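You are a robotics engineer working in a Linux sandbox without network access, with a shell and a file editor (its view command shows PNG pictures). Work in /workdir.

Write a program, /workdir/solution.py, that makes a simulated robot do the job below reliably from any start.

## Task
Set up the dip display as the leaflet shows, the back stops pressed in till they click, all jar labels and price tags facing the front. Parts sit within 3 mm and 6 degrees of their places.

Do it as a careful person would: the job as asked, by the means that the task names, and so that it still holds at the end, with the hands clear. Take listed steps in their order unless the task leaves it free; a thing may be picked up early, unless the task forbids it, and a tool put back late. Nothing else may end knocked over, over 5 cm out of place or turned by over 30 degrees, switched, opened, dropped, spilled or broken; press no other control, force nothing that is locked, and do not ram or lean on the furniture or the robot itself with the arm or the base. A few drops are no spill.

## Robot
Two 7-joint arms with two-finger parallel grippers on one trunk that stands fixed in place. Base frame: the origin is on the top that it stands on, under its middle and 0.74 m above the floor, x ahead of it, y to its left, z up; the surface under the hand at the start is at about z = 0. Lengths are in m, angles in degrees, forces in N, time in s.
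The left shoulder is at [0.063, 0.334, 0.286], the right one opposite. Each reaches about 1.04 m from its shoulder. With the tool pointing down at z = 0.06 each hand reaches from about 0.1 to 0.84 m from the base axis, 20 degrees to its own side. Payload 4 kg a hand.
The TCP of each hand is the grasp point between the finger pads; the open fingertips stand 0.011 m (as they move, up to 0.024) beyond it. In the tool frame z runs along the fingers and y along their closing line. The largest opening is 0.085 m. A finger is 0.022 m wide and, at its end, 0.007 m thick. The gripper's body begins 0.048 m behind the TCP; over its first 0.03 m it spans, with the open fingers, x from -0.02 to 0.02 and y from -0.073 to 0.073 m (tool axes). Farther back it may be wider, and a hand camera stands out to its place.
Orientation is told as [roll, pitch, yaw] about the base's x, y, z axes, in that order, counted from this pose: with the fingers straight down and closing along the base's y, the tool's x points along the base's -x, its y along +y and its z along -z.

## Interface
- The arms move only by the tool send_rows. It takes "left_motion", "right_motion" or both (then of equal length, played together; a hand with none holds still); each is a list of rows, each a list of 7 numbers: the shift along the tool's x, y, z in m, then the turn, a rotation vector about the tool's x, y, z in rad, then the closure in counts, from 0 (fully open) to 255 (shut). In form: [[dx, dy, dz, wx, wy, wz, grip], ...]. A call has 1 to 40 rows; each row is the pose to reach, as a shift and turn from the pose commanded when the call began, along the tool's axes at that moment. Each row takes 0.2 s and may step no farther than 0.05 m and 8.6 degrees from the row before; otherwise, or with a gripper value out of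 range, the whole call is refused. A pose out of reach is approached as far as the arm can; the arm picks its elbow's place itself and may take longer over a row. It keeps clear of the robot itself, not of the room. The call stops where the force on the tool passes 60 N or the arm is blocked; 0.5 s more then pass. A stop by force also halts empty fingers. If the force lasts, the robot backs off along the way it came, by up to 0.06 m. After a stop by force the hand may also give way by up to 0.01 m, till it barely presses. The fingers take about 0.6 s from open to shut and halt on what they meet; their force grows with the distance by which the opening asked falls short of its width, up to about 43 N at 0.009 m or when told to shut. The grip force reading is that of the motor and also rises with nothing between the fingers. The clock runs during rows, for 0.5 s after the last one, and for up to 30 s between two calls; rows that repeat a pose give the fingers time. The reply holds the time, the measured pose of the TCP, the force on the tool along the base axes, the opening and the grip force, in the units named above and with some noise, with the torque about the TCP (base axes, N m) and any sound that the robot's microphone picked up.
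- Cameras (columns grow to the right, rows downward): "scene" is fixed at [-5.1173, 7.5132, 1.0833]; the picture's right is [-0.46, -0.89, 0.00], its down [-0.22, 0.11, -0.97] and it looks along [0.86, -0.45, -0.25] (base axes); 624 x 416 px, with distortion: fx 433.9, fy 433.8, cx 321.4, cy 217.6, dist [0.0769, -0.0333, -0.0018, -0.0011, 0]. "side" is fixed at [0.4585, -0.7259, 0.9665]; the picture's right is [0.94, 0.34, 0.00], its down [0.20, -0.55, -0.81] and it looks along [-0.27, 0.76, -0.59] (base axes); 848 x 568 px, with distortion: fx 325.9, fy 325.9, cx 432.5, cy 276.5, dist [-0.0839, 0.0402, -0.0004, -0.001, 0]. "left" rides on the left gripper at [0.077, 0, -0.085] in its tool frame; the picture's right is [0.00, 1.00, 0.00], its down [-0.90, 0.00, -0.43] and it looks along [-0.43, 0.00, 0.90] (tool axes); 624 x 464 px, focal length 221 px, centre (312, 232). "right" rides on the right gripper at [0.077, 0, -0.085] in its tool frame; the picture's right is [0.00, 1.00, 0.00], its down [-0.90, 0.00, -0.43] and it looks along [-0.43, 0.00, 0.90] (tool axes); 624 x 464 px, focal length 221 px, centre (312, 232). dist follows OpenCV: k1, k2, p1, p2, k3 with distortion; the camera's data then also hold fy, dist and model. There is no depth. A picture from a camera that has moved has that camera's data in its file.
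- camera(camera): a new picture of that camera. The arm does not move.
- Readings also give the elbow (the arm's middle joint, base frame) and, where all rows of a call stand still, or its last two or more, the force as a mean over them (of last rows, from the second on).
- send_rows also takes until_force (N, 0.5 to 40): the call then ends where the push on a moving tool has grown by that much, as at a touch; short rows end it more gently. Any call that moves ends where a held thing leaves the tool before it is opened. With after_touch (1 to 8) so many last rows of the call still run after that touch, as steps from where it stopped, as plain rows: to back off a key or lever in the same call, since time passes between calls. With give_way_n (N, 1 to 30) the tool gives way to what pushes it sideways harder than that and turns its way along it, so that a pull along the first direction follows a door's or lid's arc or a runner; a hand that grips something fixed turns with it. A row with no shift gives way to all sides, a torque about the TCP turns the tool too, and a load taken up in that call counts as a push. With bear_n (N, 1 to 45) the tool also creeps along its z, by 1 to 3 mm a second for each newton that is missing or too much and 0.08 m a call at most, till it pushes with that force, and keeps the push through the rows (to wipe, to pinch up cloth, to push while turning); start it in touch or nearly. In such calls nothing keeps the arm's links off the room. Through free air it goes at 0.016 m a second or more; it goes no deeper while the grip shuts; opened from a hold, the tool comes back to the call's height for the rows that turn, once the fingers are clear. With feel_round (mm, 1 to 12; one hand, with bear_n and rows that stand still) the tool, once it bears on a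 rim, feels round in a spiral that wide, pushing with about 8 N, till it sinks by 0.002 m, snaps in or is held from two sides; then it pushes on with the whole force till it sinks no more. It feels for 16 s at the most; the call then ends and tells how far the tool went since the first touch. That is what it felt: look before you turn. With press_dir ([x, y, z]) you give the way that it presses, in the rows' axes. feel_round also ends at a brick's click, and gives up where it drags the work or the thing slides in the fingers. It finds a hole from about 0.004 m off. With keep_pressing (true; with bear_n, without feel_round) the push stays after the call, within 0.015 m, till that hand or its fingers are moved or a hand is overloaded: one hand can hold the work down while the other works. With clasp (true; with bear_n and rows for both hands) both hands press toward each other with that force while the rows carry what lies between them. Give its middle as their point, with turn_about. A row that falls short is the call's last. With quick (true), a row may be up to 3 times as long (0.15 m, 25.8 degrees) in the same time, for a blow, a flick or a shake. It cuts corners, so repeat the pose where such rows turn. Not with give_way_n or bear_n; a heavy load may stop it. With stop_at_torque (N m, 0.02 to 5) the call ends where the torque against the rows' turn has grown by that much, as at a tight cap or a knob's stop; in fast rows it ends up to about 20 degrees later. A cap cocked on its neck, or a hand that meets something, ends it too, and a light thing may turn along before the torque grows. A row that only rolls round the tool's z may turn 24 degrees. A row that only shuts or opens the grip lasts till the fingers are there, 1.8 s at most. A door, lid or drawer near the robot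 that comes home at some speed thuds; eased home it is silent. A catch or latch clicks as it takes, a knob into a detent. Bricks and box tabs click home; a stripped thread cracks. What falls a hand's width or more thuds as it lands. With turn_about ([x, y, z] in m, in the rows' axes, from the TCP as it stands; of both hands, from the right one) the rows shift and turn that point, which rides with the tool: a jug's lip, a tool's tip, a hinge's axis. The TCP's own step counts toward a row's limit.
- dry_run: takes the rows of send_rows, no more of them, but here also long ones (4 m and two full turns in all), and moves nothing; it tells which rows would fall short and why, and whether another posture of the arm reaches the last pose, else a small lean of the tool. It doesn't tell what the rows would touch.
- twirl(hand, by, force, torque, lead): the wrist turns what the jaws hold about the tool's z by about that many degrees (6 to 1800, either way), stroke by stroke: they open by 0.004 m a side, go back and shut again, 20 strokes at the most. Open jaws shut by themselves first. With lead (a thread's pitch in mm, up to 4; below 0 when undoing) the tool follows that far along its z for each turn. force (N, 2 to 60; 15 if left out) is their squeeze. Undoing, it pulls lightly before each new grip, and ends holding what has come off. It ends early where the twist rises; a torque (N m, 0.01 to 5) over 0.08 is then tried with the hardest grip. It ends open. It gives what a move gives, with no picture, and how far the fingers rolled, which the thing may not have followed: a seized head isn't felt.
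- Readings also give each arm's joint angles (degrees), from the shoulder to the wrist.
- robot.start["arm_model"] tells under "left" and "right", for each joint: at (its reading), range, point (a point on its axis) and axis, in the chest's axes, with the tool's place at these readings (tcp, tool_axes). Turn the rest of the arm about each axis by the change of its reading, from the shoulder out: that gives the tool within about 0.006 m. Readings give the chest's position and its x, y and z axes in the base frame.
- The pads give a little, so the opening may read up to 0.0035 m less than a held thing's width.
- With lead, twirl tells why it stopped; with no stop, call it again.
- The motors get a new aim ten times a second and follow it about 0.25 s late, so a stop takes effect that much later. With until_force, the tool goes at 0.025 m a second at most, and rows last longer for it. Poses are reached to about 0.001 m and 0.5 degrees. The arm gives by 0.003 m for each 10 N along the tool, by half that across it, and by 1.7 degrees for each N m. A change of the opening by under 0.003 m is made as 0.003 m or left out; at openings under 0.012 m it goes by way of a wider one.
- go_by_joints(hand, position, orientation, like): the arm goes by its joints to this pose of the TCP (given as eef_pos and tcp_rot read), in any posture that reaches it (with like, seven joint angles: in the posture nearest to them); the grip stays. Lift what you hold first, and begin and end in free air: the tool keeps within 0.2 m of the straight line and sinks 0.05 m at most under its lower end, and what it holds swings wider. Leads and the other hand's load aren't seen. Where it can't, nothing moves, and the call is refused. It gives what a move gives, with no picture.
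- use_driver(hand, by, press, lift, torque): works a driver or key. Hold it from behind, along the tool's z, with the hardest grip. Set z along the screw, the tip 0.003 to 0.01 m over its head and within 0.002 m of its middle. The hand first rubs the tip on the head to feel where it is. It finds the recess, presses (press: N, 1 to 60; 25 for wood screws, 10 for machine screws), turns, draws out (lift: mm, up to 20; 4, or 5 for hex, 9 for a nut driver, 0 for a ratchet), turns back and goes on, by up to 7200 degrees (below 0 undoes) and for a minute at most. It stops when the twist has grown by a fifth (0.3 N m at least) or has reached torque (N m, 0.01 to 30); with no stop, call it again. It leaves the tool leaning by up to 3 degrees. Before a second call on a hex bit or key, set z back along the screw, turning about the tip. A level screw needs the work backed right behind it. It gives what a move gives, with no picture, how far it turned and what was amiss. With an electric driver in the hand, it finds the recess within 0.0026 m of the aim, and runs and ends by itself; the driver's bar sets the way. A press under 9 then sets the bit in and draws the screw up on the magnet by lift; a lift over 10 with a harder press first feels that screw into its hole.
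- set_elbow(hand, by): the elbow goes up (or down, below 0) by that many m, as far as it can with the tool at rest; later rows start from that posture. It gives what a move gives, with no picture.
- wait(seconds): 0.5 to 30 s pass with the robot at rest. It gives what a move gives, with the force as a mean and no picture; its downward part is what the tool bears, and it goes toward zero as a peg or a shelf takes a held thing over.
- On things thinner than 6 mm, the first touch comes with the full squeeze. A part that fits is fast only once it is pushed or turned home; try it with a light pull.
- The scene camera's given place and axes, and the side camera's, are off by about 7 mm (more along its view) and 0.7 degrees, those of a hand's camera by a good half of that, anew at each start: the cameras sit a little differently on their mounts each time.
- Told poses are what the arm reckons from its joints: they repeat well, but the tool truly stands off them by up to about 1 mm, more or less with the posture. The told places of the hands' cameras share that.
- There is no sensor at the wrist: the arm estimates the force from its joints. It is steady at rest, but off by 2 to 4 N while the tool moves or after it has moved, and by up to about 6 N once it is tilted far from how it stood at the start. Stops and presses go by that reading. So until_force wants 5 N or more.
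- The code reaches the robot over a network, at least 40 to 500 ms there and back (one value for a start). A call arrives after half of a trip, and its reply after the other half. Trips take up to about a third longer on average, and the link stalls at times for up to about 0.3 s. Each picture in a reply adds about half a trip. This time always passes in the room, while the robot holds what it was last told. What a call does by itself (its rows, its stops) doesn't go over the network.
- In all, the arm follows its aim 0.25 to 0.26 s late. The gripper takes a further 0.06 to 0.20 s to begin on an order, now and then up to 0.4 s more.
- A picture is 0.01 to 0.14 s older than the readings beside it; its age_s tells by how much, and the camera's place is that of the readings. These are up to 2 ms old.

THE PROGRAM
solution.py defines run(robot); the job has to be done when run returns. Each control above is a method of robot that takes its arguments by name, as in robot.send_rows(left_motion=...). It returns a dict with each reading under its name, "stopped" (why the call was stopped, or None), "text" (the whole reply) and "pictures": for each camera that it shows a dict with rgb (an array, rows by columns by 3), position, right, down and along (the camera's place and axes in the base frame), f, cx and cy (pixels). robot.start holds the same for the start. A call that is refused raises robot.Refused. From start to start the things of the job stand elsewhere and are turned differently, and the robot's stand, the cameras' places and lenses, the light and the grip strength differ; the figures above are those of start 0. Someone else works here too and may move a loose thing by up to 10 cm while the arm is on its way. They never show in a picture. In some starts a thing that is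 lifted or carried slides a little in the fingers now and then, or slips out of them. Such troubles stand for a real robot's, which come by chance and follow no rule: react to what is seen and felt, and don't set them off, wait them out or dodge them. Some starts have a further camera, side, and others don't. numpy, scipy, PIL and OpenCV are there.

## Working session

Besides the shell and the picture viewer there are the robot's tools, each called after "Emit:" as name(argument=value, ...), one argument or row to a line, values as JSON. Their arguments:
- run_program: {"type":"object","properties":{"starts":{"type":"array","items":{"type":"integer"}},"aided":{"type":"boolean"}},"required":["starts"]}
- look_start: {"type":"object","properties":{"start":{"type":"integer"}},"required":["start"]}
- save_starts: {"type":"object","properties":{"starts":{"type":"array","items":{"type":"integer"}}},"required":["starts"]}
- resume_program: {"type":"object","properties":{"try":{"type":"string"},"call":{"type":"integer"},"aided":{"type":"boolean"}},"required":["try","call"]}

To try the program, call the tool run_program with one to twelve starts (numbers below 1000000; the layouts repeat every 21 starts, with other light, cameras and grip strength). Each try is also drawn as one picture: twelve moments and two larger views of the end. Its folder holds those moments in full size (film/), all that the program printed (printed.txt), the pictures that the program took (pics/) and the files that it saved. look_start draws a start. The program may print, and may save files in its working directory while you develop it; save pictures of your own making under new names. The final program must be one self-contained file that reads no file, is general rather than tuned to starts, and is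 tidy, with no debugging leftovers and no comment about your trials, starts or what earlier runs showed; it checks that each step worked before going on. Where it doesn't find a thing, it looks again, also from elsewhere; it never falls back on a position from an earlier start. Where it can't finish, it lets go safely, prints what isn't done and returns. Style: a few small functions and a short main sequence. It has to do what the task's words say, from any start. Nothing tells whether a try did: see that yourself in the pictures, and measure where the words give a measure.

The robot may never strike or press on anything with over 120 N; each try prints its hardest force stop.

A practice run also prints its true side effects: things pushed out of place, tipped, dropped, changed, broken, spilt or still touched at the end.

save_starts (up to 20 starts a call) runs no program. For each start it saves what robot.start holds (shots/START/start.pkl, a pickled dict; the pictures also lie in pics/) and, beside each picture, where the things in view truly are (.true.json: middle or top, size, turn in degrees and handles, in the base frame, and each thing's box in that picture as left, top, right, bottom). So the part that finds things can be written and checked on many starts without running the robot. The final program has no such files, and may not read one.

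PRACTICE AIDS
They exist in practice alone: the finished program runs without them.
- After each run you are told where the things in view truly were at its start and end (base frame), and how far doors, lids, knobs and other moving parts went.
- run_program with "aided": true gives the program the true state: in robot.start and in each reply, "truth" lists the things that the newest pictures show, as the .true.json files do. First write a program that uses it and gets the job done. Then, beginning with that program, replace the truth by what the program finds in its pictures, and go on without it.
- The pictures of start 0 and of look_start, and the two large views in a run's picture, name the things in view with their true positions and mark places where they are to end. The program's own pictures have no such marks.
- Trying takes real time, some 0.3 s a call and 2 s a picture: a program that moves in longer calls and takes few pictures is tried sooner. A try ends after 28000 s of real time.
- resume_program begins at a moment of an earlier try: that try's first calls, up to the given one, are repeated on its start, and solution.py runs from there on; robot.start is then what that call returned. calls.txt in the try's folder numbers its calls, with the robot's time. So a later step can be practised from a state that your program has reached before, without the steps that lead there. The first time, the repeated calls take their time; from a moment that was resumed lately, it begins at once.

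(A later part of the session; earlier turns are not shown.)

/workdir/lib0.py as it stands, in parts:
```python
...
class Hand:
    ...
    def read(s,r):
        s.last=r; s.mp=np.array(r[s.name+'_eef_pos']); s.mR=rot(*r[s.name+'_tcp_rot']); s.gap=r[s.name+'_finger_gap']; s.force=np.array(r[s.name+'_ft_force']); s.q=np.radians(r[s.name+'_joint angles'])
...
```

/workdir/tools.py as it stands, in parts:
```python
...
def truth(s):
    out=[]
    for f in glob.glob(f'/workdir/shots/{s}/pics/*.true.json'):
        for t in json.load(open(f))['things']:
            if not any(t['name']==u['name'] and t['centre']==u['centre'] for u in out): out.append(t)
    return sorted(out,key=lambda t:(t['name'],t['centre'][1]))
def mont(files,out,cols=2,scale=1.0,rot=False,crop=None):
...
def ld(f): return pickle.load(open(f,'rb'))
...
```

```bash
cd /workdir; sed -e 's/left hand would fall short: //; s/no clear posture reaches the last pose from here/NOPOSTURE/; s/(1 is at the shoulder)//; s/degrees about the base axes//; s/it does with the tool turned by//; s/the arm would meet//' runs/007_start18/printed.txt | head -62; python3 -c "
from tools import *
import glob
f=sorted(glob.glob('runs/007_start18/pics/*scene.png'))
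mont(f[:2]+['runs/007_start18/a+y.png','runs/007_start18/b.png'],'m1.png',2,1.2)"
```

```text
goto [  73.   37.    6.   64.   -4.   79. -158.] [  74.   37.    8.   64.   -5.   79. -157.] [-0.2  0.1 -0.4] None 18.1
face +y -0.318 0 0 row 3 (row 3:  the robot's body; short by 0.055 m and 0.0 degrees; NOPOSTURE)
face +y -0.318 0 10 row 3 (row 3:  the robot's body; short by 0.043 m and 0.0 degrees; NOPOSTURE)
face +y -0.318 0 20 row 3 (row 3:  the robot's body; short by 0.029 m and 0.0 degrees; NOPOSTURE)
face +y -0.318 0 30 row 3 (row 3:  the robot's body; short by 0.019 m and 0.0 degrees; NOPOSTURE)
face +y -0.318 0 40 row 3 (row 3:  the robot's body; short by 0.015 m and 0.0 degrees; NOPOSTURE)
face +y -0.318 0 50 row 3 (row 3:  the robot's body; short by 0.01 m and 0.0 degrees; NOPOSTURE)
face +y -0.318 0.022 0 row 3 (row 3:  the other arm; short by 0.035 m and 0.0 degrees; NOPOSTURE)
face +y -0.318 0.022 10 row 3 (row 3:  the robot's body; short by 0.021 m and 0.0 degrees; NOPOSTURE)
face +y -0.318 0.022 20 row 3 (row 3:  the robot's body; short by 0.009 m and 0.0 degrees; NOPOSTURE)
face +y -0.318 0.022 30 every row is in reach
face +y -0.318 0.022 40 every row is in reach
face +y -0.318 0.022 50 every row is in reach
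face +y -0.25 0 0 every row is in reach
face +y -0.25 0 10 every row is in reach
face +y -0.25 0 20 every row is in reach
face +y -0.25 0 30 every row is in reach
face +y -0.25 0 40 every row is in reach
face +y -0.25 0 50 every row is in reach
face +y -0.25 0.022 0 every row is in reach
face +y -0.25 0.022 10 every row is in reach
face +y -0.25 0.022 20 every row is in reach
face +y -0.25 0.022 30 every row is in reach
face +y -0.25 0.022 40 every row is in reach
face +y -0.25 0.022 50 every row is in reach
goto [74. 37.  7. 64. -4. 79. 23.] [72. 37.  4. 64. -3. 79. 22.] [-0.3  0.2 -0.1] None 40.2
face -y -0.318 0 0 row 3 (row 3:  the robot's body; short by 0.055 m and 0.0 degrees; NOPOSTURE)
face -y -0.318 0 10 row 3 (row 3:  the other arm; short by 0.052 m and 0.0 degrees; NOPOSTURE)
face -y -0.318 0 20 row 3 (row 3:  the other arm; short by 0.04 m and 0.0 degrees; NOPOSTURE)
face -y -0.318 0 30 row 3 (row 3:  the other arm; short by 0.021 m and 0.0 degrees; NOPOSTURE)
face -y -0.318 0 40 row 3 (row 3:  the robot's body; short by 0.015 m and 0.0 degrees; NOPOSTURE)
face -y -0.318 0 50 row 3 (row 3:  the robot's body; short by 0.01 m and 0.0 degrees; NOPOSTURE)
face -y -0.318 0.022 0 row 3 (row 3:  the robot's body; short by 0.053 m and 0.0 degrees; NOPOSTURE)
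face -y -0.318 0.022 10 row 3 (row 3:  the other arm; short by 0.044 m and 0.0 degrees; NOPOSTURE)
face -y -0.318 0.022 20 row 3 (row 3:  the other arm; short by 0.025 m and 0.0 degrees; NOPOSTURE)
face -y -0.318 0.022 30 row 3 (row 3:  the robot's body; short by 0.004 m and 0.0 degrees; NOPOSTURE)
face -y -0.318 0.022 40 every row is in reach
face -y -0.318 0.022 50 every row is in reach
face -y -0.25 0 0 row 3 (row 3:  the robot's body; short by 0.034 m and 0.0 degrees; NOPOSTURE;  [-11.0, 11.0, 0.0] )
face -y -0.25 0 10 row 3 (row 3:  the robot's body; short by 0.012 m and 0.0 degrees; NOPOSTURE;  [-15.0, 0.0, 0.0] )
face -y -0.25 0 20 every row is in reach
face -y -0.25 0 30 every row is in reach
face -y -0.25 0 40 every row is in reach
face -y -0.25 0 50 every row is in reach
face -y -0.25 0.022 0 row 3 (row 3:  the robot's body; short by 0.018 m and 0.0 degrees; NOPOSTURE;  [-15.0, 0.0, 0.0] )
face -y -0.25 0.022 10 every row is in reach
face -y -0.25 0.022 20 every row is in reach
face -y -0.25 0.022 30 every row is in reach
face -y -0.25 0.022 40 every row is in reach
face -y -0.25 0.022 50 every row is in reach
goto [ 68.  40.   5.  59.  -3.  81. -63.] [ 68.  40.   5.  59.  -4.  81. -63.] [0.  0.3 0.2] None 56.6
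edge +x -0.318 0 row 3 (row 3:  the robot's body; short by 0.046 m and 0.0 degrees; NOPOSTURE)
edge +x -0.318 10 row 3 (row 3:  the robot's body; short by 0.029 m and 0.0 degrees; NOPOSTURE)
edge +x -0.318 20 row 1, 3 (row 1: joint 4 at its end ; short by 0.008 m and 1.0 degrees; NOPOSTURE;  [-28.0, 0.0, 10.0] )
edge +x -0.318 30 row 1, 2, 3 (row 1: joint 4 at its end ; short by 0.031 m and 6.0 degrees; NOPOSTURE;  [-13.0, 0.0, 8.0] )
edge +x -0.318 40 row 1, 2, 3 (row 1: joint 4 at its end ; short by 0.049 m and 13.0 degrees; NOPOSTURE;  [-8.0, -11.0, 7.0] )
edge +x -0.25 0 row 3 (row 3:  the other arm; short by 0.004 m and 0.0 degrees; NOPOSTURE;  [-15.0, 0.0, 0.0] )
edge +x -0.25 10 every row is in reach
edge +x -0.25 20 every row is in reach
edge +x -0.25 30 every row is in reach
edge +x -0.25 40 every row is in reach
goto [ 67.  40.   4.  59.  -2.  81. 116.] [ 65.  40.  -1.  59.   0.  81. 114.] [-0.4 -0.2  0. ] None 71.8
```

View /workdir/m1.png

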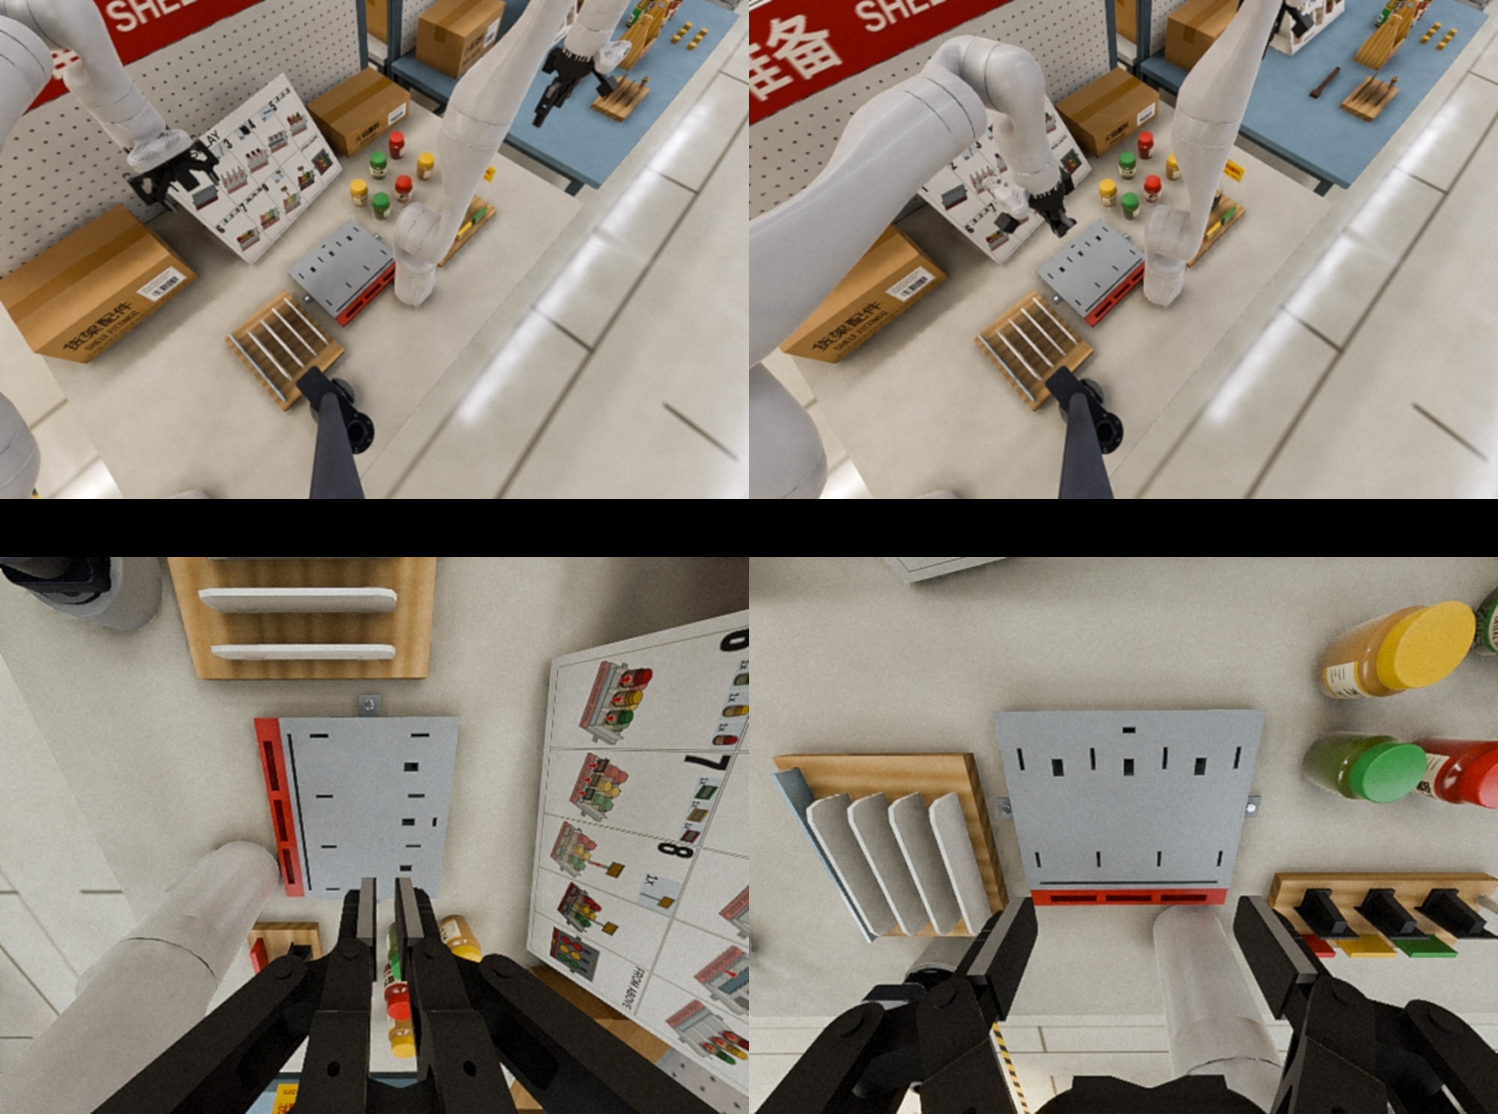

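```bash
mkdir -p /workdir/src; cd /workdir; cat > src/a_geom.py <<'EOF'
import functools
import itertools

import cv2
import numpy as np
from scipy.spatial import ConvexHull
from scipy.spatial.transform import Rotation

MM = 0.001
X, Y, Z = np.eye(3)


class Trouble(Exception):
    """A step did not work."""


# ---------------------------------------------------------------- poses

def pose(place=(0, 0, 0), turn=(0, 0, 0)):
    """4 x 4 pose from a place and a rotation matrix, or a rotation vector in degrees."""
    out = np.eye(4)
    out[:3, :3] = turn if np.ndim(turn) == 2 else Rotation.from_rotvec(turn, degrees=True).as_matrix()
    out[:3, 3] = place
    return out


def inv(a):
    return pose(-a[:3, :3].T @ a[:3, 3], a[:3, :3].T)


def apply(a, points):
    return np.asarray(points) @ a[:3, :3].T + a[:3, 3]


def shifted(a, by):
    return pose(a[:3, 3] + by, a[:3, :3])


def twist(a):
    """Shift and rotation vector (rad) of a pose."""
    return np.r_[a[:3, 3], Rotation.from_matrix(a[:3, :3]).as_rotvec()]


def untwist(six):
    return pose(six[:3], np.degrees(six[3:]))


def apart(a, b):
    """Distance and angle (degrees) between two poses."""
    six = twist(inv(a) @ b)
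    return np.linalg.norm(six[:3]), np.degrees(np.linalg.norm(six[3:]))


def unit(v):
    return v / np.linalg.norm(v, axis=-1, keepdims=True)


def heading(degrees):
    return np.array([np.cos(np.radians(degrees)), np.sin(np.radians(degrees)), 0])


def yaw_of(a):
    return np.degrees(np.arctan2(a[1, 0], a[0, 0]))


# ---------------------------------------------------------------- shapes (mm; x to the back, z up)

TINTS = dict(table=(186, 178, 166), grey=(150, 157, 164), hole=(25, 25, 25), wood=(182, 138, 84),
             white=(222, 218, 212), black=(48, 46, 46), blue=(140, 166, 182), rail=(190, 50, 42),
             red=(205, 58, 48), yellow=(222, 176, 70), green=(72, 150, 84), label=(215, 200, 175))
FILLINGS = dict(red=(110, 30, 22), yellow=(165, 115, 55), green=(60, 72, 28))


class Solid:
    """A convex piece: its planes and points along its edges. One without a tint is never looked for."""

    def __init__(self, corners, tint=None, spacing=4):
        corners = np.array(corners, float) * MM
        hull = ConvexHull(corners)
        _, first, face = np.unique(hull.equations.round(6) + 0.0, axis=0, return_index=True, return_inverse=True)
        self.planes = hull.equations[first]
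        self.tint = np.array(TINTS.get(tint, tint) if tint else [np.nan] * 3, float)
        self.corners = corners[hull.vertices]
        points, along, faces = [], [], []
        for i, k in itertools.product(range(len(face)), range(3)):
            if face[i] < face[hull.neighbors[i, k]]:
                a, b = corners[np.delete(hull.simplices[i], k)]
                n = max(2, round(np.linalg.norm(b - a) / MM / spacing))
                points += [a + (b - a) * (j + 0.5) / n for j in range(n)]
                along += [unit(b - a)] * n
                faces += [(face[i], face[hull.neighbors[i, k]])] * n
        self.points, self.along, self.faces = np.array(points), np.array(along), np.array(faces)


def span(size):
    return (-size, size) if np.isscalar(size) else size


def box(x, y, z, tint=None, spacing=4):
    """A box over three ranges; a single number stands for plus and minus that."""
    return Solid(list(itertools.product(span(x), span(y), span(z))), tint, spacing)


def slab(outline, half, tint):
    """An outline in x and z, as thick as 2 * half along y."""
    return Solid([(x, y, z) for x, z in outline for y in (-half, half)], tint)


def turned(profile, tint=None, sides=24, spacing=4):
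    """A round solid from (radius, z) pairs."""
    return Solid([heading(360 * k / sides) * r + Z * z for r, z in profile for k in range(sides)], tint, spacing)


def slot(x, y, top, dx, dy, tint='hole'):
    return box((x - dx, x + dx), (y - dy, y + dy), (top - 0.5, top + 0.02), tint, 3)


@functools.cache
def shape(kind, colour=None):
    if kind == 'divider':
        outline = [(s * x, z) for s in (-1, 1) for x, z in ((80, 12), (80, 38), (76, 48), (66, 52))]
        return [slab(outline, 2, 'white')] + [box((x - 10, x + 10), 2, (0, 12), 'white') for x in (-55, 55)]
    if kind == 'stop':
        return [box((-16, -13), 22, (10, 62), 'black', 3), box((-13, 16), 14, (10, 15), 'black', 3),
                slab([(-13, 15), (14, 15), (-1, 55), (-13, 55)], 6, 'black'), box(8, 5, (0, 10), 'black', 3)]
    if kind == 'fence':
        return [box(2, 104, (0, 34), 'blue')]
    if kind == 'tag':
        return [box(4.5, 28, (0, 42), colour, 3)]
    if kind == 'flag':
        return [box(2, 40, (110, 155), 'yellow'), box(2.3, 6, (0, 110), 'white')]
    if kind == 'jar':
        return [turned([(23, 60), (23, 74)], colour),
                turned([(25, 0), (27, 3), (27, 50), (21, 60)], FILLINGS[colour])]
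    if kind == 'base':
        return ([box(96, 120, (0, 20), 'grey', 6), box((-126, -96), 120, (0, 15), 'rail', 6),
                 slot(-87, 0, 20, 2.2, 104.2), slot(80, 0, 20, 2.6, 6.1)]
                + [slot(x, y, 20, 10.2, 2.2) for x in (-55, 55) for y in (-102, -34, 34, 102)]
                + [slot(47, y, 20, 8.2, 5.2) for y in (-68, 0, 68)]
                + [slot(-114, y, 15, 4.9, 28.4, (70, 10, 8)) for y in (-68, 0, 68)]
                + [box(12, y, (0, 5)) for y in ((120, 142), (-142, -120))])
    if kind == 'rack':
        return [box(113, 90, (0, 20), 'wood', 6)]
    if kind == 'board':
        return [box(55, 130, (0, 16), 'wood', 6)]
    if kind == 'table':
        return [box((-150, 700), 1200, (-30, 0), 'table', 500)]
    raise KeyError(kind)


def knuckle(gap):
    """Place (y, z in mm) of the joint behind a finger pad at this opening."""
    y = gap / MM / 2 + 7.5
    return y, np.sqrt(57.5 ** 2 - (y - 13.2) ** 2) - 77.3


def tip(gap):
    """How far the fingertips stand beyond the TCP."""
    return (knuckle(gap)[1] + 44.5) * MM


@functools.cache
def gripper(gap_mm):
    """The gripper's solids in the tool frame, the two pads first."""
    y, z = knuckle(gap_mm * MM)
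    swing = np.arctan2(37, 44) - np.arctan2(y - 13.2, z + 77.3) - np.arctan2(6.1, 31.5)
    crank = 30.6 + 32.1 * np.cos(swing), 32.1 * np.sin(swing) - 83.3

    def link(side, *joints):
        return Solid([(s * half, side * (a + r * np.cos(t)), b + r * np.sin(t)) for (a, b), r, half in joints
                      for s in (-1, 1) for t in np.arange(8) * np.pi / 4])

    def block(side, half, ys, zs):
        return box(half, sorted(side * (y + v) for v in ys), [z + v for v in zs])

    solids = [block(s, 11, (-7.5, -1), (7, 44.5)) for s in (-1, 1)]
    for s in (-1, 1):
        solids += [block(s, 7.5, (-1, 5.5), (0, 38.5)),
                   link(s, ((y, z), 6, 13.5), ((y + 18, z - 6.5), 6, 13.5)),
                   link(s, ((y + 18, z - 6.5), 6, 13.5), (crank, 7, 13.5)),
                   link(s, ((y, z), 6, 14.5), ((13.2, -77.3), 7, 19.5)),
                   link(s, (crank, 7, 13.5), ((30.6, -83.3), 9, 13.5))]
    palm = [(a * x, b * v, w) for x, v, w in ((12, 20, -48), (30, 42, -80), (38, 42, -105), (38, 42, -142))
            for a in (-1, 1) for b in (-1, 1)]
    return solids + [Solid(palm, spacing=8), box((-56, -30), 20, (-128, -80), spacing=8),
                     box((30, 85), 46, (-190, -135), spacing=10), turned([(46, -310), (42, -142)], None, 8, 15),
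                     Solid([(x, v, w) for x, w in ((40, -130), (40, -110), (62, -90), (88, -79), (99, -102), (80, -122))
                            for v in (-22, 22)], spacing=8)]


class Body:
    """A thing in the room: its solids and where it is believed to be."""

    def __init__(self, kind, where, colour=None, solids=None):
        self.kind, self.pose, self.colour = kind, where, colour
        self.solids = solids or shape(kind, colour)
        self.seated = False

    def __str__(self):
        return f'{self.colour} {self.kind}' if self.colour else self.kind

    def skin(self):
        return np.vstack([part for s in self.solids for part in (s.points, s.corners)])


class Scene:
    """The solids of some bodies in the base frame, for clearances and lines of sight."""

    def __init__(self, bodies):
        self.solids = [s for b in bodies for s in b.solids]
        poses = [b.pose for b in bodies for _ in b.solids]
        self.planes = [s.planes @ inv(p) for s, p in zip(self.solids, poses)]
        corners = [apply(p, s.corners) for s, p in zip(self.solids, poses)]
        self.low, self.high = np.array([c.min(0) for c in corners]), np.array([c.max(0) for c in corners])
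        self.owners = [b for b in bodies for _ in b.solids]

    def clearance(self, points, most=0.02):
        """The least distance of the points from any solid, capped at `most`."""
        near = ((self.low < points.max(0) + most) & (self.high > points.min(0) - most)).all(1)
        for i in np.flatnonzero(near):
            close = points[((points > self.low[i] - most) & (points < self.high[i] + most)).all(1)]
            if len(close):
                most = min(most, (close @ self.planes[i][:, :3].T + self.planes[i][:, 3]).max(1).min())
            if most < 0:
                break
        return most

    def cast(self, eye, rays, skip=None):
        """For unit rays: distance to the first solid met, its index and its shaded tint."""
        depth, hit, tints = np.full(len(rays), np.inf), np.full(len(rays), -1), np.full((len(rays), 3), np.nan)
        middle, radius = (self.low + self.high) / 2 - eye, np.linalg.norm(self.high - self.low, axis=1) / 2
        within = (rays @ middle.T) ** 2 >= (middle ** 2).sum(1) - radius ** 2
        if skip is not None:
            within[np.arange(len(rays)), skip] = False
        for i in np.flatnonzero(within.any(0)):
            rows, planes = np.flatnonzero(within[:, i]), self.planes[i]
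            slope = rays[rows] @ planes[:, :3].T + 1e-12
            t = -(planes[:, :3] @ eye + planes[:, 3]) / slope
            entry = np.where(slope < 0, t, -np.inf)
            first = entry.max(1)
            met = (first < np.where(slope > 0, t, np.inf).min(1)) & (first > 0.01) & (first < depth[rows])
            rows = rows[met]
            depth[rows], hit[rows] = first[met], i
            tints[rows] = shaded(self.solids[i].tint, planes[entry.argmax(1)[met], :3])
        return depth, hit, tints


def shaded(tint, normals):
    """The light comes from above: faces that look up are the brightest."""
    return tint * (0.72 + 0.28 * normals[..., 2:3])
EOF
cat > src/b_see.py <<'EOF'


# ---------------------------------------------------------------- pictures

class View:
    """One picture of a hand's camera, with what that hand hides of it."""

    def __init__(self, picture, hand):
        axes = np.stack([picture['right'], picture['down'], picture['along']], 1)
        self.told = pose(picture['position'], Rotation.from_matrix(axes).as_matrix())
        self.hand, self.hand_body, self.nudge = hand, hand.body(), np.eye(4)
        self.f, self.centre = picture['f'], np.array([picture['cx'], picture['cy']]) - 0.5
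        self.rgb = cv2.GaussianBlur(picture['rgb'].astype(np.float32), (0, 0), 0.7)
        self.size = np.array(self.rgb.shape[1::-1])

    @property
    def pose(self):
        return self.told @ self.hand.mount @ self.nudge

    def pixels(self, points):
        local = apply(inv(self.pose), points)
        return local[..., :2] / np.maximum(local[..., 2:], 1e-4) * self.f + self.centre

    def rays(self, pixels):
        flat = (pixels - self.centre) / self.f
        return unit(np.c_[flat, np.ones(len(flat))] @ self.pose[:3, :3].T)

    def inside(self, pixels, rim=3):
        return ((pixels > rim) & (pixels < self.size - 1 - rim)).all(-1)

    def sample(self, pixels, image=None):
        grid = pixels.astype(np.float32)
        return cv2.remap(self.rgb if image is None else image, grid[..., 0], grid[..., 1], cv2.INTER_CUBIC,
                         borderMode=cv2.BORDER_REPLICATE)
EOF
cat > dev.py <<'EOF'
import glob, pickle, types, json, sys
from tools import mont, truth, ld
SRC=''.join(open(f).read() for f in sorted(glob.glob('/workdir/src/[a-y]_*.py')))
open('/workdir/built.py','w').write(SRC)
from built import *
TOOL_DOWN=np.diag([-1.,1,-1])
class FakeHand:
    def __init__(s,mount=None): s.mount=np.eye(4) if mount is None else mount
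    def set(s,P,gap): s.pose=P; s.gap=gap; return s
    def body(s): return Body('hand',s.pose,solids=gripper(round(s.gap/MM)))
def oldview(f,hand):
    d=ld(f); return View(d['pic'],hand.set(pose(d['p'],d['R']),d['gap']))
def true_world(s):
    T=truth(s); g=lambda n:[t for t in T if n in t['name']]
    W=[Body('table',pose())]
    def P(t): return pose([*t['centre'][:2],t['foot_top_z'][0]],Z*(t['yaw']+90))
    f=g('fence')[0]; rack=pose([*f['centre'][:2],0],Z*f['yaw'])@pose([0,-0.072,0]); W.append(Body('rack',rack))
    W+=[Body('divider',rack@pose([0,y*MM,0.008])) for y in (-72,-36,0,36)]+[Body('fence',rack@pose([0,0.072,0.006],Z*90))]
    f=g('flag')[0]; board=pose([*f['centre'][:2],0],Z*f['yaw'])@pose([-0.030,0.115,0]); W.append(Body('board',board))
    W+=[Body('stop',board@pose([0.03,y*MM,0.006])) for y in (85,10,-65)]
    W+=[Body('tag',board@pose([-0.035,y*MM,0.005]),c) for y,c in zip((85,10,-65),('red','yellow','green'))]
    W+=[Body('flag',board@pose([0.03,-0.115,0.005],Z*90))]
    W+=[Body('jar',P(t),t['name'].split()[0]) for t in g('jar')]
    W.append(Body('base',pose([*BASES[s%21],0])))
    return W
BASES={0:(.29,.1),7:(.29,-.1),12:(.29,-.2),15:(.29,-.2)}
BASES.update({s:(.29,.2) for s in (2,3,4,6,8,9,11,17,19)}); BASES.update({s:(.24,.25) for s in (5,13,16)}); BASES.update({s:(.24,-.25) for s in (1,10,14,18)})
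def overlay(v,bodies,scale=2,gamma=0.6):
    sc=Scene(bodies+[v.hand_body]); im=np.clip((v.rgb[...,::-1].clip(0,255)/255)**gamma*270,0,255).astype('u1'); im=cv2.resize(im,None,fx=scale,fy=scale,interpolation=cv2.INTER_CUBIC)
    eye=v.pose[:3,3]
    for i,(s,b) in enumerate(zip(sc.solids,sc.owners)):
        if b.kind=='table': continue
        P=apply(b.pose,s.points); front=(sc.planes[i][:,:3]@eye+sc.planes[i][:,3]>0)[s.faces]
        n=sc.planes[i][:,:3][s.faces]; sharp=(n[:,0]*n[:,1]).sum(1)<0.9
        P=P[front.any(1)&(sharp|~front.all(1))]
        if not len(P): continue
        d,_,_=sc.cast(eye,unit(P-eye),np.full(len(P),i)); P=P[d>np.linalg.norm(P-eye,axis=1)-0.001]
        for u in v.pixels(P):
            if v.inside(u,0): cv2.circle(im,tuple((((u+0.5)*scale-0.5)*16).round().astype(int)),14,(255,0,255) if b.kind!='hand' else (0,255,0),-1,cv2.LINE_AA,4)
    return im
EOF
cat > t1.py <<'EOF'
from dev import *
m=ld('mount0R.pkl'); H=FakeHand(untwist(m[:6])); W=true_world(0)
o=[]
for f in ('runs/006_start0/stop0.pkl','runs/006_start0/stop1.pkl','runs/004_start0/board0.pkl','runs/004_start0/base2.pkl'):
    v=oldview(f,H); v.centre+=0.5; o.append(overlay(v,W,scale=1.6)[::-1,::-1])
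mont(o,'m1.png',2)
from tools import ray
p=ld('shots/0/start.pkl')['pictures']['side']
for uv in ((383,345),(372,312),(340,240),(298,125),(312,108)):
    u=cv2.undistortPoints(np.array([[uv]],'f8'),np.array([[p['f'],0,p['cx']],[0,p['f'],p['cy']],[0,0,1]]),p['dist'])[0,0]
    d=p['along']+u[0]*p['right']+u[1]*p['down']; print(p['position']-d*p['position'][1]/d[1])
EOF
python3 t1.py
```

```text
[0.0006 0.     0.0392]
[-0.026   0.      0.1985]
[-0.1037  0.      0.4719]
[-0.1707  0.      0.8012]
[-0.1166  0.      0.8434]
```

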